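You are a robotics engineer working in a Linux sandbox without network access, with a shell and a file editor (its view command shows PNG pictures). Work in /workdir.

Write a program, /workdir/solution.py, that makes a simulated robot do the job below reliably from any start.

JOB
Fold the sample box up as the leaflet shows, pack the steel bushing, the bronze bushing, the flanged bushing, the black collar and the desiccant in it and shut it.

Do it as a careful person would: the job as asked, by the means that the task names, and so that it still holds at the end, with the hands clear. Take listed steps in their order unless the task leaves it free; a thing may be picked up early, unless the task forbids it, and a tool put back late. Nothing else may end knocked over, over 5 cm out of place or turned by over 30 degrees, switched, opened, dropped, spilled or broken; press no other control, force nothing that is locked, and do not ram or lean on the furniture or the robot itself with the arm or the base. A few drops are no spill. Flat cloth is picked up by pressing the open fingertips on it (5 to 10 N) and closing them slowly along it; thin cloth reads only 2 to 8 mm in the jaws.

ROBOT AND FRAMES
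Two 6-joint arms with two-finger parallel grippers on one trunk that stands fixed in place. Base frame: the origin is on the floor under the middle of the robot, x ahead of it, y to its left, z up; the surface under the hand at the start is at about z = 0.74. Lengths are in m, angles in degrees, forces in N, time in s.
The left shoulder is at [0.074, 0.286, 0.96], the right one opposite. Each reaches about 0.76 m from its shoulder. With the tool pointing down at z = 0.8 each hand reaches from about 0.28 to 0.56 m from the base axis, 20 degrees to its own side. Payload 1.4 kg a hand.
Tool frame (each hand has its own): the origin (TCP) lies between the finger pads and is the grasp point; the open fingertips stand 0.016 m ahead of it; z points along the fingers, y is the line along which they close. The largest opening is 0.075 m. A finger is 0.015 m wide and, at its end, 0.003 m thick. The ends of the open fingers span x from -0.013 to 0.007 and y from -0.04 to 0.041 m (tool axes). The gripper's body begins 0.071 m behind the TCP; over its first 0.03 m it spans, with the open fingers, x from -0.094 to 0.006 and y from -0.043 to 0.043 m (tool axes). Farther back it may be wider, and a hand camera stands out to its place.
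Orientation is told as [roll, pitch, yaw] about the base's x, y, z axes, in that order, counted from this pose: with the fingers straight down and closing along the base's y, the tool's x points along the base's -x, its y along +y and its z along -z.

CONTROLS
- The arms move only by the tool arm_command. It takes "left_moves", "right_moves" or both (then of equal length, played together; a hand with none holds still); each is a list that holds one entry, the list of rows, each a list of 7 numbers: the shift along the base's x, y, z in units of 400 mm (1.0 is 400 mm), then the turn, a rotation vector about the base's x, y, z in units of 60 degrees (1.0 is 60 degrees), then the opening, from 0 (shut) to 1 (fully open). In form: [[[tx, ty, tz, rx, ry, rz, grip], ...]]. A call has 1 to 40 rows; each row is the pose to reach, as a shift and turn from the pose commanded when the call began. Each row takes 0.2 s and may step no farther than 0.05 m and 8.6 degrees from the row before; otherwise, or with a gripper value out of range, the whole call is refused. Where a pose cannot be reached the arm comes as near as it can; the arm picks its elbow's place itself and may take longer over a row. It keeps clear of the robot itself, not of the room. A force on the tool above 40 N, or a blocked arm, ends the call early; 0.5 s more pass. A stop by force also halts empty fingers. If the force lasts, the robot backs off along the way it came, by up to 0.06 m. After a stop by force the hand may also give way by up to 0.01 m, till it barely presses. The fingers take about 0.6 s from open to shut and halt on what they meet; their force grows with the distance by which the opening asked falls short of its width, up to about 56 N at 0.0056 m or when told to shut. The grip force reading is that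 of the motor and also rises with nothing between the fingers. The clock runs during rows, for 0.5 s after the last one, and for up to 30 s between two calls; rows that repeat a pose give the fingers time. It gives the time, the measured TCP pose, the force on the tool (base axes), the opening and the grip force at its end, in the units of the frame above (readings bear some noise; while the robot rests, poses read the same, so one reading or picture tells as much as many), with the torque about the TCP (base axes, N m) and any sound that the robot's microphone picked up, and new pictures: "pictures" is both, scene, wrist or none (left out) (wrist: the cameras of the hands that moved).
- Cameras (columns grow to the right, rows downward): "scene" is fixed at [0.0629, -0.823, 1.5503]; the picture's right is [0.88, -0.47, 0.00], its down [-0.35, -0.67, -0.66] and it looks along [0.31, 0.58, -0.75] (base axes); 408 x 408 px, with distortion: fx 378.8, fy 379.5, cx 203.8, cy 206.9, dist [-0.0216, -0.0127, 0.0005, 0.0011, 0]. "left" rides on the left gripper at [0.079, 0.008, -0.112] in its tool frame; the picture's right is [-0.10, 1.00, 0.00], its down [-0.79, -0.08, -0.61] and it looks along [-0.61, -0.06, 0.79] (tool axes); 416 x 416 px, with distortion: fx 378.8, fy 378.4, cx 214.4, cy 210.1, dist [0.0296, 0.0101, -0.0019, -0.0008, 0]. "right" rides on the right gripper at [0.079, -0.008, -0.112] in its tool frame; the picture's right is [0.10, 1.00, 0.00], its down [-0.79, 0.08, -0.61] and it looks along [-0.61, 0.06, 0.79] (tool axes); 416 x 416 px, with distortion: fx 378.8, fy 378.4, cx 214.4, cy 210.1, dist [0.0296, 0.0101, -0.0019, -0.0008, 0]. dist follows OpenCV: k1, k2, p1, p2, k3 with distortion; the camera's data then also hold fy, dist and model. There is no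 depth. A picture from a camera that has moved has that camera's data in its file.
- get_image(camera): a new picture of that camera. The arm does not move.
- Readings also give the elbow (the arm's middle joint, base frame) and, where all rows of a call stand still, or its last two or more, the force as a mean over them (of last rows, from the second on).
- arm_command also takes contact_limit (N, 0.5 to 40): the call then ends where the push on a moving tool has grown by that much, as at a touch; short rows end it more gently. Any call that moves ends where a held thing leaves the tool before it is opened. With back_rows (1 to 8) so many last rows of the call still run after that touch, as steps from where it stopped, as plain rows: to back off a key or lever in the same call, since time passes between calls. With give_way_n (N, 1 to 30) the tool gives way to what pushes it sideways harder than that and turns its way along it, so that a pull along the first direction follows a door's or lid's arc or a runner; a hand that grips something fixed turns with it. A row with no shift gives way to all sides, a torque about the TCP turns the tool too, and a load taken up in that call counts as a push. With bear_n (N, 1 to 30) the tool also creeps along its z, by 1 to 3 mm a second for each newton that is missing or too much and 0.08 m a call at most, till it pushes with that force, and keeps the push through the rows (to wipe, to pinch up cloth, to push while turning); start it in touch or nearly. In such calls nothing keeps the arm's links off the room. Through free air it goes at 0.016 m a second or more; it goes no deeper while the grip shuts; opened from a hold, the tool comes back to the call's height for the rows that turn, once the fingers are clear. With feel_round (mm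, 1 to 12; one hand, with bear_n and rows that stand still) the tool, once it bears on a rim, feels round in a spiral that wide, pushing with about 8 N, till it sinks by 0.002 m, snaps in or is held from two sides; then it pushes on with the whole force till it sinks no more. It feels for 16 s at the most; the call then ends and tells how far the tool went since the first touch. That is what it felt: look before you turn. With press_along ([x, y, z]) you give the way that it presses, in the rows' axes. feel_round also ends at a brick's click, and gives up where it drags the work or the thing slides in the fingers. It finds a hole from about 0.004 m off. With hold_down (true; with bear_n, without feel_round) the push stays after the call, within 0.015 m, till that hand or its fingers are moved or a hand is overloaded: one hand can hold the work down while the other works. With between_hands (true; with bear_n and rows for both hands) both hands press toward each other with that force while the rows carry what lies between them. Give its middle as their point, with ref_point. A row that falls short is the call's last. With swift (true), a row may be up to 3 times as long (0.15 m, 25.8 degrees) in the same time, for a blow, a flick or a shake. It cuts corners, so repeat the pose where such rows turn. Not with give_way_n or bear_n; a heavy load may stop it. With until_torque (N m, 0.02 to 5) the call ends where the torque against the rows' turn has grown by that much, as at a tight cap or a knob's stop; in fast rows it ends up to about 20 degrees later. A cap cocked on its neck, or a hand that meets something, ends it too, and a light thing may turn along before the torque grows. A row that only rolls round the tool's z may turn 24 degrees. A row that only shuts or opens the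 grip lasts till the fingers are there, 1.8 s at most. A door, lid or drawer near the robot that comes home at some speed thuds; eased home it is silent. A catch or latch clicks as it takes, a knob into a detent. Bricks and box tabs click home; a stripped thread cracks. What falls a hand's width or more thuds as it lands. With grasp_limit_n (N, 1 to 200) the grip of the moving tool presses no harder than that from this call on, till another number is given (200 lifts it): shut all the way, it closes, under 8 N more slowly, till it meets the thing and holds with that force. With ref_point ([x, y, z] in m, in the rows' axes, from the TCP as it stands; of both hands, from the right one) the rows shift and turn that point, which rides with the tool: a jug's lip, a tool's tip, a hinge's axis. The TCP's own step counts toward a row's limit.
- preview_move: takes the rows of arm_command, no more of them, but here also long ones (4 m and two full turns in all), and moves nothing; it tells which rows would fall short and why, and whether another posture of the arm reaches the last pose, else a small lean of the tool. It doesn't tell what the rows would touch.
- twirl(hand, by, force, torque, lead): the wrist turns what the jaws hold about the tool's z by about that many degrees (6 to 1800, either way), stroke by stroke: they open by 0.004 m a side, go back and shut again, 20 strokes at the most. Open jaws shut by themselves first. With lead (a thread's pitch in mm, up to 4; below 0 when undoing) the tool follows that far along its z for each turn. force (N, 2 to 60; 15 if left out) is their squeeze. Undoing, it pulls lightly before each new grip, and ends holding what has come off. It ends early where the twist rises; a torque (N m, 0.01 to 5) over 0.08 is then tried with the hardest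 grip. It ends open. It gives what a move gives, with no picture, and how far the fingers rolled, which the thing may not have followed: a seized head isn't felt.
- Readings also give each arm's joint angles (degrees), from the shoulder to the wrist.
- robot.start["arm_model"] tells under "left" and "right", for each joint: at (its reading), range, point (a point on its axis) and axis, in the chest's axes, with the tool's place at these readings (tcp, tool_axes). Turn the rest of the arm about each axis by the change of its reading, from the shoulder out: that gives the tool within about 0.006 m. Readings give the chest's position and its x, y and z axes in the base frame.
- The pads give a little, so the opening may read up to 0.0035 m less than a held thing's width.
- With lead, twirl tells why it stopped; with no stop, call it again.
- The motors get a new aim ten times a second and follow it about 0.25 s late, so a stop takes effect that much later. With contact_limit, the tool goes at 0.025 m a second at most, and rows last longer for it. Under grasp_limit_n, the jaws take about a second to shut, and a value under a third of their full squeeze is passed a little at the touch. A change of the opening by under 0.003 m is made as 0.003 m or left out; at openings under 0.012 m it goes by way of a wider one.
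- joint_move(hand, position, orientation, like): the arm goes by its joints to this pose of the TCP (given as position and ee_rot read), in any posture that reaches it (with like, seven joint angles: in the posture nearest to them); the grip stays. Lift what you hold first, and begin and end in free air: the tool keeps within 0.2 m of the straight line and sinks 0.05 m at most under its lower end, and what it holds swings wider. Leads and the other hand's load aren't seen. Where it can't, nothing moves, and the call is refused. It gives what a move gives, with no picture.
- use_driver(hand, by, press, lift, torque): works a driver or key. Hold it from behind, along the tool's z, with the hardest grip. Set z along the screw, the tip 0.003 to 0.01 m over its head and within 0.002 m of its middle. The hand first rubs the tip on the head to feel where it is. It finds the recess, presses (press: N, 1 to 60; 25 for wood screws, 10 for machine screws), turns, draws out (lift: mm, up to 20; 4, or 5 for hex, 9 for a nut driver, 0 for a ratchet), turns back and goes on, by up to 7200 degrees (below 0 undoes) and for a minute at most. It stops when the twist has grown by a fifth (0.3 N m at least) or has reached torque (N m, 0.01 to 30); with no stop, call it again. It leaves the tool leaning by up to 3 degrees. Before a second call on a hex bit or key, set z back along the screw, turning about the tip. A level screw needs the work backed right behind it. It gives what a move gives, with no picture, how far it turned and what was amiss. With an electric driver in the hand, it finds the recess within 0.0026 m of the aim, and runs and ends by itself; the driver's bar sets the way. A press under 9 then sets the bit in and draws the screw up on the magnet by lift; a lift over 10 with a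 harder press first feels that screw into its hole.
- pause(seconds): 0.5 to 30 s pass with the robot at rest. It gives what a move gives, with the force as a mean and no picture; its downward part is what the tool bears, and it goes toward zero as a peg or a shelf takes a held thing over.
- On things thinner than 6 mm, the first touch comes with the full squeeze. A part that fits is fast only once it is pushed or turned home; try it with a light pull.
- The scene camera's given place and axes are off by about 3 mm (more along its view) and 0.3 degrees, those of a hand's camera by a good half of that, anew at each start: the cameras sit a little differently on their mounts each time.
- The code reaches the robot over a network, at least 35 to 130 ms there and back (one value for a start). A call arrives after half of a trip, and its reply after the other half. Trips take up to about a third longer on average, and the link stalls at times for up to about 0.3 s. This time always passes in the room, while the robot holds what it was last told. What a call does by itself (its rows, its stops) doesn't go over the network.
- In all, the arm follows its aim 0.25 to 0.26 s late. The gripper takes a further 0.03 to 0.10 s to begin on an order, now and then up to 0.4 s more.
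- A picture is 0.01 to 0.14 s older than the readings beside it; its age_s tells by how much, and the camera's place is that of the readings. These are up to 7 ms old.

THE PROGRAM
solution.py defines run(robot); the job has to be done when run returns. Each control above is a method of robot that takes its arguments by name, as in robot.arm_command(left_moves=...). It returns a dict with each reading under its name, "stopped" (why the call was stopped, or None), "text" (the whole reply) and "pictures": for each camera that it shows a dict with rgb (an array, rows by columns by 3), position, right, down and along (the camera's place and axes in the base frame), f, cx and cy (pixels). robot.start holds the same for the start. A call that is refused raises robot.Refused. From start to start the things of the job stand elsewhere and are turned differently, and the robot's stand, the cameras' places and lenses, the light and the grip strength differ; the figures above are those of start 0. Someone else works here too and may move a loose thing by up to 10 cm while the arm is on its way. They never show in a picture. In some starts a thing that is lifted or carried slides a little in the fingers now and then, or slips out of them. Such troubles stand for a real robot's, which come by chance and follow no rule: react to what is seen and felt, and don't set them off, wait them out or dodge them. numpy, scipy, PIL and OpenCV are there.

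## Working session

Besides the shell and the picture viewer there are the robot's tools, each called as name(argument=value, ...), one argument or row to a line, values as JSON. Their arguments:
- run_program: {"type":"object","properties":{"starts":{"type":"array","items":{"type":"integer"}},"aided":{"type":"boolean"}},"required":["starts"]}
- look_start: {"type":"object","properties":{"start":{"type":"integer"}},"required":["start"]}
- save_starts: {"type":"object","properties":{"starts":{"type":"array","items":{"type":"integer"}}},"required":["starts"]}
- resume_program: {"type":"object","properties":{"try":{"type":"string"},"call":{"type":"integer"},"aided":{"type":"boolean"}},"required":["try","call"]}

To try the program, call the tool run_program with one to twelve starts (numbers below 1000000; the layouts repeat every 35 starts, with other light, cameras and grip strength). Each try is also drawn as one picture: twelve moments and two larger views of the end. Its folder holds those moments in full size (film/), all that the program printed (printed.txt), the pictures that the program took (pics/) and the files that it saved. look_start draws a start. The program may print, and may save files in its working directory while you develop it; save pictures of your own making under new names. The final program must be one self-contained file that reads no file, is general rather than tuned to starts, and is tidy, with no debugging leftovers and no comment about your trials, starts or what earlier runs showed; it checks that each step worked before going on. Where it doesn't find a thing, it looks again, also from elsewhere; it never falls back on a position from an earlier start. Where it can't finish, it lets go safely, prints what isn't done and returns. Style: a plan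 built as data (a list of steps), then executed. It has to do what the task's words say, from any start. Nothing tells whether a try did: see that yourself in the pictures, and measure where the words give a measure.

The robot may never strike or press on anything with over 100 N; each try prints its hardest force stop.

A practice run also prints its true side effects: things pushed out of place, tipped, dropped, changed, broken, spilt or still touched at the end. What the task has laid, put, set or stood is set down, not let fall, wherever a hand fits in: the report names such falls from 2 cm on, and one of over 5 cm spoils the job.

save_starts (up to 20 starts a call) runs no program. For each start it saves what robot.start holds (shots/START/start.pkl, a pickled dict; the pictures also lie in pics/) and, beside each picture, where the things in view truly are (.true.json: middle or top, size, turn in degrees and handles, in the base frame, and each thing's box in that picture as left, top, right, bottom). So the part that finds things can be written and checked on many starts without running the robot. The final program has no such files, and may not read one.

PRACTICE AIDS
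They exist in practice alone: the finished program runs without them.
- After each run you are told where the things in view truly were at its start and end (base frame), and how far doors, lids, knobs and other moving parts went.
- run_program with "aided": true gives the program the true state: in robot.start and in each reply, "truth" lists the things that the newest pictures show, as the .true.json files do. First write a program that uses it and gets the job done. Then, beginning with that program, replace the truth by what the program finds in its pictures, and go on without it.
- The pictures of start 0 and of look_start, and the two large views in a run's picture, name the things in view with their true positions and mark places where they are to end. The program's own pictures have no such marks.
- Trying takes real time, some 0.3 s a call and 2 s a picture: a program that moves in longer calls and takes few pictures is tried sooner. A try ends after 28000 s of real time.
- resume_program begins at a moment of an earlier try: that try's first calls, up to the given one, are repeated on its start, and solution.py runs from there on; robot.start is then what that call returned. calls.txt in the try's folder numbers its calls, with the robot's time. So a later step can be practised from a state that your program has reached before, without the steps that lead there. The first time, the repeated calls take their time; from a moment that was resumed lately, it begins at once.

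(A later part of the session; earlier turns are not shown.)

```bash
cd /workdir && ls && cat motion.py && cat pre.py && cat mk.sh
```

```text
an1.py
an2.py
an3.py
an4.py
an5.py
camutil.py
exp1.py
exp2.py
exp3.py
kin.py
lib0.py
mk.sh
mont.py
motion.py
pics
pre.py
runs
shots
solution.py
start0
t1.py
t2.py
truthutil.py
v
vis0.py
import numpy as np, cv2, pickle, time
from scipy.spatial.transform import Rotation as Rot
np.set_printoptions(precision=1,suppress=True,linewidth=200)
DOWN=np.diag([-1.,1,-1]); TIP=np.array([0,0,0.016]); X,Y,Z=np.eye(3)
LAG=np.radians([0.3,1.4,0.9,1.0,0.9,0.85]); KP=np.array([80,80,80,10,10,10.]); PLAY=np.radians([0.27,0.06,0,0.2,0.15,0.3])
def turn(axis,deg):
    a=np.asarray(axis,float); return Rot.from_rotvec(a/np.linalg.norm(a)*np.radians(deg)).as_matrix()
def rpy2R(r): return Rot.from_euler('xyz',r,degrees=True).as_matrix()@DOWN
def R2rpy(R): return Rot.from_matrix(R@DOWN).as_euler('xyz',degrees=True)
def _rot(a,t):
    K=np.array([[0,-a[2],a[1]],[a[2],0,-a[0]],[-a[1],a[0],0]]); return np.eye(3)+np.sin(t)*K+(1-np.cos(t))*K@K
class Arm:
    IDX=[0,1,3,4,5,6]
    def __init__(s,start,h):
        m=start['arm_model'][h]; c=np.array(start['chest position']); s.h=h
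        s.at=np.radians(np.array(m['at'])[s.IDX]); s.rng=np.radians(np.array(m['range'])[s.IDX])
        s.pt=np.array(m['point'])[s.IDX]+c; s.ax=np.array(m['axis'])[s.IDX]; s.ax/=np.linalg.norm(s.ax,axis=1)[:,None]
        s.tcp=np.array(m['tcp'])+c; s.R=Rot.from_matrix(np.array(m['tool_axes']).T).as_matrix()
        s.q=s.at.copy(); s.side=np.zeros(6); s.off=np.zeros(6); s.read(start); s.aim=s.q.copy(); s.grip=s.w/0.075; s.goal=None; s.force=np.zeros(3); s.at_y=0
    def fk(s,q,full=False):
        R=np.eye(3);t=np.zeros(3);P=[];A=[]
        for i in range(6):
            P.append(R@s.pt[i]+t);A.append(R@s.ax[i])
            Q=_rot(s.ax[i],q[i]-s.at[i]); t=t+R@(s.pt[i]-Q@s.pt[i]); R=R@Q
        p=R@s.tcp+t
        return (p,R@s.R,np.array(P),np.array(A)) if full else (p,R@s.R)
    def ik(s,p,R,q,it=40):
        for _ in range(it):
            a,B,P,A=s.fk(q,True)
            e=np.r_[p-a,0.2*Rot.from_matrix(R@B.T).as_rotvec()]
            if np.linalg.norm(e)<1e-5:break
            J=np.vstack([np.cross(A,a-P).T,0.2*A.T])
            d=np.linalg.solve(J.T@J+1e-5*np.eye(6),J.T@e)
            q=np.clip(q+d*min(1,0.4/np.abs(d).max()),s.rng[:,0],s.rng[:,1])
        return q,np.linalg.norm(e)
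    def read(s,r):
        q=s.ik(np.array(r[s.h+'_position']),rpy2R(r[s.h+'_ee_rot']),np.radians(np.array(r[s.h+'_joint angles'])[s.IDX]))[0]
        s.side=np.clip(s.side+(q-s.q)/np.radians(0.3),-1,1); s.q=q; s.w=r[s.h+'_grip_width']; s.F=np.array(r[s.h+'_contact_force'])
    def bias(s,q):
        p,R,P,A=s.fk(q,True); b=s.off.copy()
        b[3]+=np.radians(1.0)*A[3]@(np.cross(p+R@[-0.04,0,-0.10]-P[3],-6.9*Z)+np.cross(P[5]-P[3],-3.9*Z)+np.cross(P[4]-P[3],-2.2*Z))
        return b
    def pose(s):
        p,R=s.fk(s.q+s.bias(s.q)-PLAY*s.side); return p+R@TIP,R
    def plan(s,way,step,ang):
        p,R=s.goal if s.goal else s.pose(); g,F,at=s.grip,s.force,s.at_y; q=s.q+s.bias(s.q); q=s.ik(p-R@TIP,R,q)[0]; qr=q-s.bias(q); side=s.side.copy(); out=[]
        for w in way:
            p1=np.array(w.get('p',p),float);R1=w.get('R',R);g1=w.get('g',g);at1=w.get('at',at);F1=np.array(w.get('F',F),float)
            d=Rot.from_matrix(R1@R.T).as_rotvec()
            n=int(max(w.get('n',1),np.ceil(np.linalg.norm(p1-p)/w.get('step',step)),np.ceil(np.degrees(np.linalg.norm(d))/ang)))
            for k in range(1,n+1):
                Rk=Rot.from_rotvec(d*k/n).as_matrix()@R; pk=p+(p1-p)*k/n
                q,e=s.ik(pk-Rk@TIP,Rk,q)
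                if e>2e-3: raise RuntimeError('UNREACHABLE %s %s %.0f'%(s.h,pk*1000,e*1000))
                qn=q-s.bias(q); side=np.clip(side+(qn-qr)/np.radians(0.1),-1,1); qr=qn
                _,_,P,A=s.fk(q,True); tau=np.cross(A,pk+Rk[:,1]*(at+(at1-at)*k/n)-P)@(F+(F1-F)*k/n)
                out.append((np.clip(qr+(LAG+PLAY)*side+tau/KP,s.rng[:,0]+.01,s.rng[:,1]-.01),g+(g1-g)*k/n if w.get('ramp') else g1))
            p,R,g,F,at=p1,R1,g1,F1,at1
        s.goal=(p,R);s.force=F;s.at_y=at;s.want=qr
        return out
class Bot:
    def __init__(s,robot):
        s.r=robot; s.last=robot.start; s.arm={h:Arm(robot.start,h) for h in('left','right')}; s.verbose=True
    def take(s,r):
        s.last=r
        for a in s.arm.values(): a.read(r)
        if r['stopped']: raise RuntimeError('STOPPED '+r['stopped'])
        for k in r:
            if 'reach' in k: raise RuntimeError(k+r[k])
            if 'sound' in k or 'heard' in k: print('!!',k,r[k])
    def jump(s,h,p,R):
        a=s.arm[h]; s.take(s.r.joint_move(hand=h,position=list(map(float,p)),orientation=list(map(float,R2rpy(R)))))
        a.aim=a.ik(np.array(p),R,a.q)[0]; a.goal=None; a.force=np.zeros(3)
    def send(s,plans,pictures=None,**kw):
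        for h,v in plans.items():
            a=s.arm[h];out=[];q0=a.aim
            for q,g in v:
                (p0,R0),(p1,R1)=a.fk(q0),a.fk(q); n=int(max(np.linalg.norm(p1-p0)/0.045,np.degrees(Rot.from_matrix(R1@R0.T).magnitude())/8))+1
                out+=[(q0+(q-q0)*k/n,g) for k in range(1,n+1)];q0=q
            plans[h]=out
        n=max(map(len,plans.values()))
        for i in range(0,n,40):
            args=dict(kw)
            for h,v in plans.items():
                a=s.arm[h];p0,R0=a.fk(a.aim);rows=[]
                for q,g in (v+[v[-1]]*n)[i:min(n,i+40)]:
                    p,R=a.fk(q);rows.append([*map(float,(p-p0)/0.4),*map(float,Rot.from_matrix(R@R0.T).as_rotvec(degrees=True)/60),float(np.clip(g,0,1))])
                a.aim,a.grip=q,g;args[h+'_moves']=[rows]
            if pictures and i+40>=n: args['pictures']=pictures
            s.take(s.r.arm_command(**args))
    def go(s,step=0.03,ang=6,pictures=None,tag='',settle=0,kw={},**ways):
        s.send({h:s.arm[h].plan(w,step,ang) for h,w in ways.items()},None if settle else pictures,**kw)
        for k in range(settle):
            pl={}
            for h in ways:
                a=s.arm[h];e=a.want+PLAY*a.side-a.q;push=a.aim-a.q;move=np.abs(e)>np.radians(0.12)
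                pl[h]=[(np.where(move,np.where(push*e>0,a.aim+e,a.q+e+LAG*np.sign(e)),a.q+0.5*push),a.grip)]
            s.send(pl,pictures if k==settle-1 else None)
        if s.verbose:
            for h in ways:
                a=s.arm[h];p,R=a.pose();print(tag,h[0],'t%.0f'%s.last['time_s'],'err',(p-a.goal[0])*1000,'r',Rot.from_matrix(R@a.goal[1].T).as_rotvec(degrees=True),'F',a.F,'w%.1f'%(a.w*1000),angles(s.last))
        return s.last
def truth_pose(things):
    d={x['name']:x for x in things}; c=np.array(d['sample box']['centre'])
    M={'back wall':[0,-.0816],'front wall':[0,.0816],'right side':[-.0965,0],'left side':[.0965,0]}
    A=[[0,0]];B=[c[:2]]
    for k,v in M.items():
        if 'sample box '+k in d: A.append(v);B.append(d['sample box '+k]['pivot'][:2])
    A=np.array(A)@[1,1j];B=np.array(B)@[1,1j]
    r=np.sum((B-B.mean())*np.conj(A-A.mean()));r/=abs(r)
    if len(A)<3: r=np.exp(1j*np.radians(d['sample box']['yaw']-180))
    t=B.mean()-r*A.mean()
    return np.array([t.real,t.imag,0.74]),turn(Z,np.degrees(np.angle(r)))
def angles(r):
    t=r.get('truth') or []
    b=[x for x in t if x['name']=='sample box']
    return ('|%d %d %d %d|'%(*np.round(np.array(b[0]['centre'][:2])*1000),b[0]['yaw']%360-180,b[0]['tilt']) if b else '')+' '+' '.join(''.join(w[0] for w in x['name'].split()[2:])+'=%g'%x['now'] for x in t if 'now' in x and abs(x['now'])>1.5)
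CAL={18:{'left':[0.1,0.59,-1.28,1.05,0.35,1.37],'right':[-1.06,0.85,-1.47,2.03,-0.98,2.88]},12:{'left':[-0.85,1.38,-1.34,1.77,-0.36,-0.48],'right':[0.73,0.64,-0.98,1.36,3.39,0.41]}}
MODEL18={'left': {'at': [5.15, 19.1, 0.0, 88.44, 72.14, 90.6, 4.79], 'range': [[-148.0, 173.0], [-88.0, 118.0], [0.0, 0.0], [2.0, 175.0], [-88.0, 88.0], [2.0, 178.0], [-118.0, 118.0]], 'point': [[0.06, 0.3, -0.0409], [0.0799, 0.2982, 0.0], [0.0799, 0.2982, 0.0], [0.1659, 0.2904, 0.2495], [0.4166, 0.2678, 0.2328], [0.4564, 0.2643, 0.1591], [0.4173, 0.2682, 0.1235]], 'axis': [[0.0, 0.0, -1.0], [0.0898, 0.996, 0.0], [0.0, 0.0, 0.0], [0.0898, 0.996, 0.0], [0.0898, 0.996, 0.0], [0.996, -0.0898, 0.0056], [-0.0065, -0.0099, 0.9999]], 'slides': [False, False, False, False, False, False, False], 'tcp': [0.3741, 0.2697, -0.0077], 'tool_axes': [[-1.0, 0.0063, -0.0065], [0.0063, 0.9999, 0.0099], [0.0065, 0.0099, -0.9999]]}, 'right': {'at': [49.08, 26.02, 0.0, 78.51, 74.96, 89.89, 48.35], 'range': [[-148.0, 173.0], [-88.0, 118.0], [0.0, 0.0], [2.0, 175.0], [-88.0, 88.0], [2.0, 178.0], [-118.0, 118.0]], 'point': [[0.06, -0.3, -0.0409], [0.0731, -0.2849, 0.0], [0.0731, -0.2849, 0.0], [0.1489, -0.1974, 0.2372], [0.3141, -0.0068, 0.2339], [0.3404, 0.0236, 0.1602], [0.3147, -0.006, 0.1246]], 'axis': [[0.0, 0.0, 1.0], [-0.7557, 0.6549, 0.0], [0.0, 0.0, 0.0], [-0.7557, 0.6549, 0.0], [-0.7557, 0.6549, 0.0], [-0.6549, -0.7556, -0.009], [0.0044, 0.0081, -1.0]], 'slides': [False, False, False, False, False, False, False], 'tcp': [0.2713, -0.0055, -0.0066], 'tool_axes': [[-0.9999, -0.0128, -0.0045], [-0.0128, 0.9999, 0.0081], [0.0044, 0.0081, -1.0]]}}
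def setup(robot,s):
    if 'arm_model' not in robot.start: robot.start['arm_model']=MODEL18; print('no model')
    b=Bot(robot)
    for h,a in b.arm.items():
        a.off=np.radians(CAL[s][h]); p,R=a.fk(a.q); b.jump(h,p+[0,0,0.005],R)
    return b
def frame(b):
    o,B=truth_pose(b.last['truth']); return (lambda x,y,z:o+B@np.array([x,y,z])/1000),B
def now(b,name):
    for x in b.last['truth']:
        if x['name']=='sample box '+name: return x['now']
class Fold:
    """s: mm inward from the hinge; finger 1 on the parent, finger 2 outside."""
    def __init__(s,b,h,name,H,out,L,cam,pitch=0):
        s.b,s.h,s.name,s.H,s.out,s.L,s.cam,s.pitch=b,h,name,np.array([*H,0.]),np.array([*out,0.]),L,np.array([*cam,0.]),pitch; s.a=b.arm[h]; s.see()
    def see(s): s.W,s.B=frame(s.b)
    def pose(s,d,ph,w,N=15,up=0,both=False):
        t=np.radians(ph); v=s.out*np.cos(t)+Z*np.sin(t); z=s.out*np.sin(t)-Z*np.cos(t)
        y=np.cross(z,s.cam); sg=np.sign(y@v); R=np.array([s.cam,y,z]).T@turn(Y,s.pitch)
        return dict(p=s.W(*(s.H-s.out*d+3*Z+v*w/2-z*up)),R=s.B@R,F=[0,0,-N],at=0 if both else -sg*w/2000)
    def arc(s,d,th,N=15):
        t=np.radians(th); v=np.array([d+s.L*np.cos(t),s.L*np.sin(t)-3]); return s.pose(d,np.degrees(np.arctan2(v[1],v[0])),np.linalg.norm(v),N)
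    def show(s,t): print(t,':w%.1f'%(s.a.w*1000),s.b.last[s.h+'_grasp_force'],'%.0f'%s.a.F[2],angles(s.b.last))
    def go(s,way,**k): s.b.go(**{s.h:way},**k)
    def wfor(s,th,d,ph):
        if th-ph<90: return (s.L*c(th)+d)*c(ph)+(s.L*sn(th)-3)*sn(ph)
        return (d*sn(th)+3*c(th)+1.5)/sn(th-ph)
    def stage(s,phmax,target,N=15,G=12):
        s.see(); t0=now(s.b,s.name) or 0
        ph0=-3 if t0<20 else min(phmax,np.degrees(np.arcsin(max(0,s.L*sn(t0)-18)/75)))
        d=min(58,(69-s.wfor(t0,0,ph0))/c(ph0))
        s.go([dict(s.pose(d,0,75,0,60),g=1),s.pose(d,ph0,75,0,15)],settle=2)
        s.go([dict(s.pose(d,ph0,75,0,2),n=3),dict(F=[0,0,-N],at=s.pose(d,0,75)['at']*(0.5 if ph0<0 else 1),n=3)])
        w0=s.wfor(t0,d,ph0); wend=s.wfor(target,d,phmax); e0=max(0,(s.L*sn(t0)-3)*c(ph0)-(d+s.L*c(t0))*sn(ph0))
        s.go([dict(p=s.pose(d,ph0,w0)['p'],g=max(0,wend-1)/75,n=3),dict(n=2)],kw=dict(grasp_limit_n=G)); s.show('shut %.0f d%.0f'%(w0,d))
        way=[]
        for t in np.arange(t0+4,180,4):
            v=np.array([d+s.L*c(t),s.L*sn(t)-3]); w=np.sqrt(v@v-e0**2); ph=np.degrees(np.arctan2(v[1],v[0])-np.arctan2(e0,w))
            if ph>phmax: break
            way.append(s.pose(d,ph,w,N)); wl=w
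        if way: s.go(way); s.show('lift %.0f w%.0f'%(t,wl))
        for k in range(6):
            w=s.a.w*1000; s.go([dict(s.pose(d,phmax,w,N),n=2)])
            if w-s.a.w*1000<1: break
        s.show('end w%.0f'%wend)
        s.go([dict(s.pose(d,phmax*0.8,75),g=1,ramp=1,n=5),dict(F=[0,0,0],n=2),s.pose(d,0,75,0,60)],pictures='wrist'); s.show('up')
    def free(s,x,z,ph): return dict(s.pose(0,ph,0,0),p=s.W(*(s.H+s.out*x+z*Z)))
    def pinch(s,phmax,G=25,wait=0,quiet=False):
        s.see(); t0=now(s.b,s.name); h=min(s.L*0.45,s.L*sn(t0)-5); way=[]
        def at(t): w=max(0,h*c(t)/sn(t))+3/sn(t); return s.free(s.L*c(t)-w/2,s.L*sn(t)-h,0),w
        w0,w=at(t0); g=min(75,w+20)/75
        s.go([dict(w0,p=w0['p']+0.05*Z,g=g),dict(w0,p=w0['p']+0.012*Z)],settle=2)
        s.go([dict(w0,n=2)],settle=1)
        s.go([dict(g=0,n=5)],kw=dict(grasp_limit_n=G))
        if not quiet: s.show('shut h%.0f w%.0f'%(h,w))
        s.go([dict(at(t)[0],n=2) for t in np.linspace(t0,90,6)[1:]]+[dict(n=2)],pictures='wrist')
        if not quiet: s.show('rise')
        r=s.L-h-2
        s.go([s.free(-r*sn(p),r*c(p),p) for p in np.linspace(0,phmax,7)[1:]])
        while wait>0: s.b.take(s.b.r.pause(seconds=min(30,wait))); wait-=30
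        s.show('roll')
        s.go([s.free(-r*sn(p),r*c(p),p) for p in np.linspace(phmax,-5,4)[1:]])
        s.go([dict(g=0.6,n=3),s.free(0,70,0)],pictures='wrist'); s.show('up')
c=lambda t:np.cos(np.radians(t)); sn=lambda t:np.sin(np.radians(t))
def drag(b,p,yaw,N=12):
    W,B=frame(b); R=B@rpy2R([0,0,90])
    b.go(right=[dict(p=W(0,0,60),R=R,g=1),dict(p=W(0,0,10))],settle=1)
    b.go(right=[dict(p=W(0,0,3)),dict(F=[0,0,-N],n=2)])
    b.go(right=[dict(p=[*p,0.743],R=rpy2R([0,0,90+yaw]))],step=0.02)
    b.go(right=[dict(F=[0,0,0]),dict(p=[*p,0.80])],pictures='scene'); print('drag',angles(b.last))
def aimR(h,p,tilt,roll=0,side=0):
    az=np.degrees(np.arctan2(p[1]-(0.3 if h=='left' else -0.3),p[0]-0.06))
    return turn(Z,az)@turn(X,side)@turn(Y,-tilt)@DOWN@turn(Z,roll)
def hold(b,h,p,R,N=10):
    b.go(**{h:[dict(p=p+0.08*Z,R=R,g=0),dict(p=p+0.012*Z)]},settle=1,kw=dict(grasp_limit_n=200))
    b.go(**{h:[dict(p=p,n=2),dict(F=[0,0,-N],n=2)]})

def guard(f):
    def run(robot):
        try: f(robot)
        except RuntimeError as e: print('ERR',str(e)[:250])
    return run
cat motion.py pre.py $1 > solution.py; echo 'run=guard(run)' >> solution.py
```

```bash
cd /workdir && cat exp2.py && cat kin.py && cat vis0.py && cat t2.py && ls runs shots/18 shots/18/pics
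```

```text
def run(robot):
    b=setup(robot,18); b.verbose=False
    b.go(right=[dict(p=[0.4,-0.33,0.9])],pictures='both')
    f=Fold(b,'right','lid flap',(0,-281.5),(0,-1),38.5,(-1,0))
    f.show0=f.show; f.show=lambda t: f.show0(t) if t in('up','roll') else 0
    for k in range(4):
        t0=now(b,f.name)
        if t0>22: break
        f.stage(14 if t0<4 else 32,80)
    for ph,t in ((30,10),(42,10),(52,10),(60,10),(66,10)): print(ph,t); f.pinch(ph,wait=t,quiet=True)
import numpy as np
from scipy.spatial.transform import Rotation as Rot
def _rot(a,t):
    K=np.array([[0,-a[2],a[1]],[a[2],0,-a[0]],[-a[1],a[0],0]]); return np.eye(3)+np.sin(t)*K+(1-np.cos(t))*K@K
class Kin:
    IDX=[0,1,3,4,5,6]
    def __init__(s,start,h):
        m=start['arm_model'][h]; c=np.array(start['chest position'])
        s.at=np.radians(np.array(m['at'])[s.IDX]); s.rng=np.radians(np.array(m['range'])[s.IDX])
        s.pt=np.array(m['point'])[s.IDX]+c; s.ax=np.array(m['axis'])[s.IDX]; s.ax/=np.linalg.norm(s.ax,axis=1)[:,None]
        s.tcp=np.array(m['tcp'])+c; s.R=Rot.from_matrix(np.array(m['tool_axes']).T).as_matrix()
    def fk(s,q,full=False):
        R=np.eye(3);t=np.zeros(3);P=[];A=[]
        for i in range(6):
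            P.append(R@s.pt[i]+t);A.append(R@s.ax[i])
            Q=_rot(s.ax[i],q[i]-s.at[i]); t=t+R@(s.pt[i]-Q@s.pt[i]); R=R@Q
        p=R@s.tcp+t
        if full: return p,R@s.R,np.array(P),np.array(A)
        return p,R@s.R
    def jac(s,q):
        p,R,P,A=s.fk(q,True); return np.vstack([np.cross(A,p-P).T,A.T])
    def ik(s,p,R,q=None,it=60):
        q=np.radians([0,30,90,50,90,0]) if q is None else np.array(q)
        for _ in range(it):
            a,B,P,A=s.fk(q,True)
            e=np.r_[p-a,0.2*Rot.from_matrix(R@B.T).as_rotvec()]
            if np.linalg.norm(e)<1e-5:break
            J=np.vstack([np.cross(A,a-P).T,0.2*A.T])
            d=np.linalg.solve(J.T@J+1e-4*np.eye(6),J.T@e)
            q=np.clip(q+d*min(1,0.4/np.abs(d).max()),s.rng[:,0],s.rng[:,1])
        return q,np.linalg.norm(e)
    def margin(s,q): return np.degrees(np.minimum(q-s.rng[:,0],s.rng[:,1]-q).min())
import numpy as np, cv2
from scipy.spatial.transform import Rotation as Rot
HALF=np.array([(0,181.5),(35,181.5),(38,185),(68,185),(71,181.5),(91.5,181.5),(94,135.4),(94,128.6),(96.5,128.6),(96.5,81.6),(99,81.6),(99,136.5),(131,136.5),(142,118),(142,78.2),(143.8,78.2),
 (143.8,-78.2),(142,-78.2),(142,-114),(131,-131.5),(99,-131.5),(99,-81.6),(96.5,-81.6),(96.5,-128.8),(92,-128.8),(92,-134),(110,-146),(122,-161),(130,-179),(130,-259),(92,-275),(92,-281.5),(88,-281.5),(75,-320),(0,-320)],float)
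OUT=np.vstack([HALF[1:-1],(HALF*[-1,1])[::-1][1:-1]])
SLOTS=[np.array([(35,72.5),(71,72.5),(71,77),(35,77)],float),np.array([(-71,72.5),(-35,72.5),(-35,77),(-71,77)],float)]
class Cam:
    def __init__(s,c):
        s.rgb=c['rgb'];s.p=np.array(c['position'],float);s.R=Rot.from_matrix(np.array([c['right'],c['down'],c['along']],float).T).as_matrix()
        s.K=np.array([[c['f'],0,c['cx']],[0,c['fy'],c['cy']],[0,0,1.]]);s.D=np.array(c['dist'],float)
    def pix(s,Q):
        D=s.D;z=np.maximum(Q[:,2],1e-3);x=Q[:,0]/z;y=Q[:,1]/z;r=np.minimum(x*x+y*y,2);k=1+D[0]*r+D[1]*r*r
        return np.stack([s.K[0,0]*(x*k+2*D[2]*x*y+D[3]*(r+2*x*x))+s.K[0,2],s.K[1,1]*(y*k+D[2]*(r+2*y*y)+2*D[3]*x*y)+s.K[1,2]],1)
    def proj(s,P,p=None,R=None):
        return s.pix((np.asarray(P,float).reshape(-1,3)-(s.p if p is None else p))@(s.R if R is None else R))
    def rays(s,uv):
        x=cv2.undistortPoints(np.asarray(uv,float).reshape(-1,1,2),s.K,s.D).reshape(-1,2);return np.c_[x,np.ones(len(x))]
def finger_mask(cam,tp,tR,w,grow=12):
    m=np.zeros(cam.rgb.shape[:2],np.uint8)
    lv=[(0.016,-0.006,0.0025),(-0.006,-0.022,0.006),(-0.04,-0.047,0.02),(-0.066,-0.094,0.022)]
    parts=[[(x,y,z) for x in(-0.094,0.007) for y in(-0.06,0.06) for z in(-0.064,-0.09)]]
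    for sg in(1,-1):
        for a,b in zip(lv,lv[1:]):
            parts.append([(x,sg*(w/2+y),z) for z,x0,t in(a,b) for x in(x0,0.007) for y in(0,t)])
    for P in parts:
        uv=cam.proj(tp+np.array(P)@tR.T); cv2.fillConvexPoly(m,cv2.convexHull(np.round(uv).astype(np.int32)),1)
    return cv2.dilate(m,np.ones((2*grow+1,)*2,np.uint8))>0
def samp(im,uv): return cv2.remap(im,uv[...,0].astype(np.float32).reshape(len(uv),-1),uv[...,1].astype(np.float32).reshape(len(uv),-1),cv2.INTER_LINEAR,borderMode=cv2.BORDER_REPLICATE).reshape(uv.shape[:-1])
_T={}
def template(sig):
    if sig not in _T:
        m=np.zeros((900,700),np.float32);cv2.fillPoly(m,[np.round(OUT+[350,500]).astype(np.int32)],1)
        _T[sig]=cv2.GaussianBlur(m,(0,0),sig)
    return _T[sig]
def move(p,R,x,c):
    Q=Rot.from_rotvec(x[3:]).as_matrix();return c+Q@(p-c)+x[:3],Q@R
def warm(rgb):
    f=cv2.GaussianBlur(rgb.astype(np.float32),(0,0),0.7);return (f[...,0]-f[...,2]),(f[...,0]-f[...,2])/(f.sum(2)/3+15)
def coarse(cam,p,R,c,fm,prior):
    n=warm(cam.rgb)[1];M=np.clip((n-0.15)/0.1,0,1).astype(np.float32);ok=(~fm).astype(np.float32)
    g=np.mgrid[4:412:6,4:412:6].reshape(2,-1).T[:,::-1];g=g[~fm[g[:,1],g[:,0]]];d=cam.rays(g);x=np.zeros(6)
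    def T(x,sig):
        a,B=move(p,R,x,c);D=d@B.T;P=a+D*((0.003-a[2])/np.minimum(D[:,2],-0.05))[:,None]
        return samp(template(sig),P[:,:2]*1000+[350,500])
    for sig in(16,8,4,2):
        s=sig*379/250;m=(cv2.GaussianBlur(M*ok,(0,0),s)/(cv2.GaussianBlur(ok,(0,0),s)+1e-6))[g[:,1],g[:,0]]
        for it in range(6):
            t=T(x,sig);J=np.stack([(T(x+e,sig)-T(x-e,sig))/(2*e.sum()) for e in np.diag([1e-3]*3+[4e-3]*3)],1)
            r=m-t;w=1/(1+(r/0.4)**2)/1.0
            x=x+np.linalg.solve((J.T*w)@J+np.diag(prior**-2.),(J.T*w)@r-x/prior**2)
    return move(p,R,x,c),np.mean(np.abs(r)>0.5)
def edge_pts(step=3):
    P=[];N=[]
    for poly in [OUT]+SLOTS:
        for a,b in zip(poly,np.roll(poly,-1,0)):
            L=np.linalg.norm(b-a)
            if L<4: continue
            t=(b-a)/L;k=max(1,int((L-3)/step))
            for s in (np.arange(k)+.5)/k*(L-3)+1.5: P.append(a+t*s);N.append([-t[1],t[0]])
    return np.c_[np.array(P)/1000,np.full(len(P),0.003)],np.c_[N,np.zeros(len(N))]
EP,EN=edge_pts()
def fine(cam,p,R,c,fm,prior):
    W=warm(cam.rgb)[0];x=np.zeros(6);H,Wd=W.shape
    for rng in(10,6,3,3,2):
        f=lambda x,P=EP:cam.proj(P,*move(p,R,x,c))
        uv=f(x);tg=f(x,EP+np.cross(EN,[0,0,1e-3]))-uv;n=np.c_[tg[:,1],-tg[:,0]];n/=np.linalg.norm(n,axis=1)[:,None]+1e-12
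        n*=np.sign(np.sum(n*(f(x,EP+EN*1e-3)-uv),1))[:,None]
        ok=(uv>3).all(1)&(uv<Wd-4).all(1);ok[ok]=~fm[uv[ok,1].astype(int),uv[ok,0].astype(int)]
        s=np.arange(-rng-1,rng+1.01,0.5);pr=samp(W,uv[ok][:,None]+n[ok][:,None]*s[None,:,None]);g=pr[:,:-2]-pr[:,2:]
        k=np.clip(np.argmax(g*np.exp(-.5*(s[1:-1]/(rng*1.2))**2),1),1,g.shape[1]-2);i=np.arange(len(k));a,b,cc=g[i,k-1],g[i,k],g[i,k+1]
        off=s[1:-1][k]+0.5*np.clip(0.5*(a-cc)/np.minimum(a-2*b+cc,-1e-6),-1,1);good=b>5
        J=np.stack([np.sum((f(x+e)-uv)*n,1)[ok]/1e-5 for e in np.eye(6)*1e-5],1);dx=np.zeros(6)
        for it in range(5):
            r=off-J@dx;w=good/(1+(r/(rng/4))**2)/4
            A=(J.T*w)@J+np.diag(prior**-2.);dx=np.linalg.solve(A,(J.T*w)@off-x/prior**2)
        x=x+dx
    return move(p,R,x,c),dict(n=int(good.sum()),of=int(ok.sum()),rms=float(np.median(np.abs(r[good]))) if good.any() else 9,cov=np.linalg.inv(A),idx=np.where(ok)[0][good],res=r[good],uv=(uv[ok]+n[ok]*off[:,None])[good],nrm=n[ok][good])
def overlay(cam,p,R,col=(255,0,0),im=None):
    im=cv2.resize(cam.rgb,None,fx=2,fy=2,interpolation=cv2.INTER_CUBIC) if im is None else im
    for u in cam.proj(EP,p,R):
        if (np.abs(u)<1000).all(): cv2.circle(im,tuple(np.round(u*2+.5).astype(int)),1,col,-1)
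    return im
import pickle,numpy as np,itertools
exec(open('motion.py').read())
st=pickle.load(open('shots/18/start.pkl','rb')); a=Arm(st,'right')
def ok(p,R,q):
    q,e=a.ik(p-R@TIP,R,q,30)
    if e>1e-3: return None
    P=a.fk(q,True)[2]; m=np.degrees(np.minimum(q-a.rng[:,0],a.rng[:,1]-q)).min()
    if m<4 or np.hypot(P[3,0]-.06,P[3,1]+.3)<0.23 or np.degrees(q[2])<12: return None
    return q
def maxroll(o,B,H,out,L,offs,pitches):
    best=(-1,)
    al=np.cross(out,Z)
    for off,cs,pt in itertools.product(offs,(1,-1),pitches):
        cam=al*cs; az=np.arctan2(o[1]+.3,o[0]-.06); q=np.radians([np.degrees(az),30,90,50,90,0]); got=-1
        for ph in range(0,61,5):
            t=np.radians(ph); z=out*np.sin(t)-Z*np.cos(t); R=B@np.array([cam,np.cross(z,cam),z]).T@turn(Y,pt)
            x=(L-30)*max(0,1-ph/20)-20*np.sin(t)
            q=ok(o+B@(H+al*off+out*x+Z*15)/1000,R,q)
            if q is None: break
            if ph==0 and ok(o+B@(H+al*off+out*x+Z*70)/1000,R,q) is None: break
            got=ph
        best=max(best,(got,-abs(pt),-abs(off)))
    return best
HS={'near':((-96.5,0),(-1,0),47,(-40,0,40)),'far':((96.5,0),(1,0),47,(-40,0,40)),'inner':((0,132),(0,1),50,(0,)),'front':((0,81.6),(0,1),50,(0,)),'nw':((-92,-220),(-1,0),38,(-20,20)),'fw':((92,-220),(1,0),38,(-20,20)),'flap':((0,-281),(0,-1),38,(-40,0,40))}
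import sys
for x,yaw in ((0.38,0),(0.40,0),(0.38,-15),(0.40,-15)):
  for y in (-0.3,-0.2,-0.1,0):
    o=np.array([x,y,0.74]);B=turn(Z,yaw)
    print(x,y,yaw,' '.join('%s %s'%(k,'%2d/%2d'%(lambda r:(r[0],-r[1]))(maxroll(o,B,np.array([*H,0.]),np.array([*u,0.]),L,offs,(0,-15,15,-30,30)))) for k,(H,u,L,offs) in HS.items()))
runs:
002_start1
004_start0
005_start0
006_start0
007_start18
008_start12
008_start13
008_start18
009_start18
010_start18
011_start18
012_start18
013_start18
014_start18
015_start18
016_start18
017_start18
018_start18
019_start18
020_start18
021_start18
022_start18
023_start18
024_start18

shots/18:
pics
start.pkl

shots/18/pics:
000_left.json
000_left.png
000_left.true.json
000_right.json
000_right.png
000_right.true.json
000_scene.json
000_scene.png
000_scene.true.json
```

View /workdir/shots/18/pics/000_scene.png

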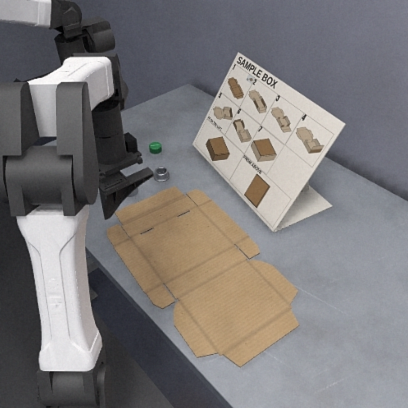

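```bash
cd /workdir && cat shots/18/pics/000_scene.true.json | head -c 5000; ls v pics; cat exp3.py; ls runs/024_start18 runs/024_start18/film
```

```text
{"time_s": 0.0, "things": [{"name": "sample box", "centre": [0.44, -0.05, 0.741], "size": [0.193, 0.163, 0.003], "yaw": 172.0, "tilt": 0, "foot_top_z": [0.74, 0.743], "box": [130, 206, 235, 284]}, {"name": "steel bushing", "centre": [0.452, 0.182, 0.75], "size": [0.044, 0.044, 0.02], "yaw": -140.0, "tilt": 0, "foot_top_z": [0.74, 0.76], "box": [127, 187, 138, 197]}, {"name": "sample box inside", "top": [0.439, -0.052, 0.743], "size": [0.166, 0.126], "yaw": 172.0}, {"name": "bronze bushing", "centre": [0.378, 0.263, 0.75], "size": [0.038, 0.038, 0.021], "yaw": -98.0, "tilt": 0, "foot_top_z": [0.74, 0.761]}, {"name": "flanged bushing", "centre": [0.555, 0.176, 0.75], "size": [0.048, 0.048, 0.021], "yaw": 108.0, "tilt": 0, "foot_top_z": [0.74, 0.761], "box": [153, 167, 170, 182]}, {"name": "black collar", "centre": [0.534, 0.37, 0.748], "size": [0.047, 0.047, 0.017], "yaw": 83.0, "tilt": 0, "foot_top_z": [0.74, 0.757]}, {"name": "desiccant", "centre": [0.618, 0.286, 0.75], "size": [0.038, 0.038, 0.02], "yaw": -32.0, "tilt": 0, "foot_top_z": [0.74, 0.76], "box": [149, 142, 162, 154]}, {"name": "sample box right side", "centre": [0.321, -0.034, 0.741], "moves": "turns", "axis": [0.14, 0.99, 0.0], "pivot": [0.344, -0.037, 0.741], "now": 0.0, "shut_open": [90.0, 0.0], "box": [113, 238, 164, 293]}, {"name": "sample box right front ear", "centre": [0.336, 0.073, 0.741], "handles": [[0.343, 0.095, 0.741]], "moves": "turns", "axis": [0.99, -0.14, 0.0], "pivot": [0.331, 0.044, 0.741], "now": -0.0, "shut_open": [90.0, 0.0], "box": [107, 224, 130, 246]}, {"name": "sample box right back ear", "centre": [0.306, -0.137, 0.741], "handles":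 [[0.308, -0.158, 0.741]], "moves": "turns", "axis": [-0.99, 0.14, 0.0], "pivot": [0.309, -0.111, 0.741], "now": 0.0, "shut_open": [90.0, 0.0], "box": [146, 283, 175, 309]}, {"name": "sample box inner wall", "centre": [0.461, 0.107, 0.741], "handles": [[0.464, 0.122, 0.741]], "moves": "turns", "axis": [0.99, -0.14, 0.0], "pivot": [0.458, 0.084, 0.741], "now": 0.0, "shut_open": [90.0, 0.0], "box": [114, 186, 184, 224]}, {"name": "sample box front wall", "centre": [0.454, 0.054, 0.741], "moves": "turns", "axis": [0.99, -0.14, 0.0], "pivot": [0.451, 0.031, 0.741], "now": -0.0, "shut_open": [90.0, 0.0], "box": [121, 195, 196, 237]}, {"name": "sample box wall top", "centre": [0.458, 0.081, 0.741], "moves": "turns", "axis": [0.99, -0.14, 0.0], "pivot": [0.457, 0.077, 0.741], "now": -0.0, "shut_open": [90.0, 0.0], "box": [122, 195, 186, 225]}, {"name": "sample box back wall", "centre": [0.425, -0.154, 0.741], "moves": "turns", "axis": [-0.99, 0.14, 0.0], "pivot": [0.428, -0.131, 0.741], "now": -0.0, "shut_open": [90.0, 0.0], "box": [164, 246, 247, 300]}, {"name": "sample box right lid wing", "centre": [0.302, -0.241, 0.741], "handles": [[0.288, -0.25, 0.741]], "moves": "turns", "axis": [0.14, 0.99, 0.0], "pivot": [0.32, -0.241, 0.741], "now": 0.0, "shut_open": [90.0, 0.0], "box": [173, 301, 218, 358]}, {"name": "sample box lid", "centre": [0.411, -0.253, 0.741], "moves": "turns", "axis": [-0.99, 0.14, 0.0], "pivot": [0.422, -0.178, 0.741], "now": 0.0, "shut_open": [90.0, 0.0], "box": [178, 260, 293, 356]}]}pics:

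v:
a.png
b.png
blank_avg.npy
cal.pkl
cal.txt
def run(robot):
    b=setup(robot,18); b.verbose=False
    b.go(left=[dict(p=[0.35,0.25,0.92])],pictures='both')
    f=Fold(b,'right','right side',(-96.5,-20),(-1,0),47.3,(0,-1))
    W,B=frame(b); b.go(right=[dict(p=W(-150,-120,100))]); p=W(10,110,3); hold(b,'left',p,aimR('left',p,35,-45),12)
    R=B@rpy2R([0,0,90]); y=-70; a=b.arm['right']
    for top in (90,115,140,170,170):
        W,B=frame(b); t0=now(b,f.name); r=np.radians(t0); x0=-96.5-47*np.cos(r); z0=max(5,47*np.sin(r)-15)
        b.go(right=[dict(p=W(x0-18,y,75),R=R,g=0),dict(p=W(x0-18,y,z0))],settle=1)
        way=[]
        for t in np.arange(t0,top+1,(top-t0)/8):
            r=np.radians(t)
            if t<85: q=(-96.5-47*np.cos(r)-4,max(5,47*np.sin(r)-13))
            else: q=(-96.5-34*np.cos(r)-4*np.sin(r),3+34*np.sin(r)-2*np.cos(r))
            way.append(dict(p=W(q[0],y,q[1])))
        b.go(right=way,settle=1,pictures='wrist'); f.show('push %d'%top); print('   err',(a.pose()[0]-a.goal[0])*1000)
        b.go(right=way[::-1][:4]+[dict(p=W(-150,y,75))],pictures='wrist'); f.show('rest')
    b.take(robot.pause(seconds=20)); f.show('later')
runs/024_start18:
calls.txt
film
film.png
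pics
printed.txt
solution.py

runs/024_start18/film:
00_0s.png
01_10s.png
02_15s.png
03_26s.png
04_40s.png
05_61s.png
06_68s.png
07_88s.png
08_109s.png
09_123s.png
10_137s.png
11_151s.png
```

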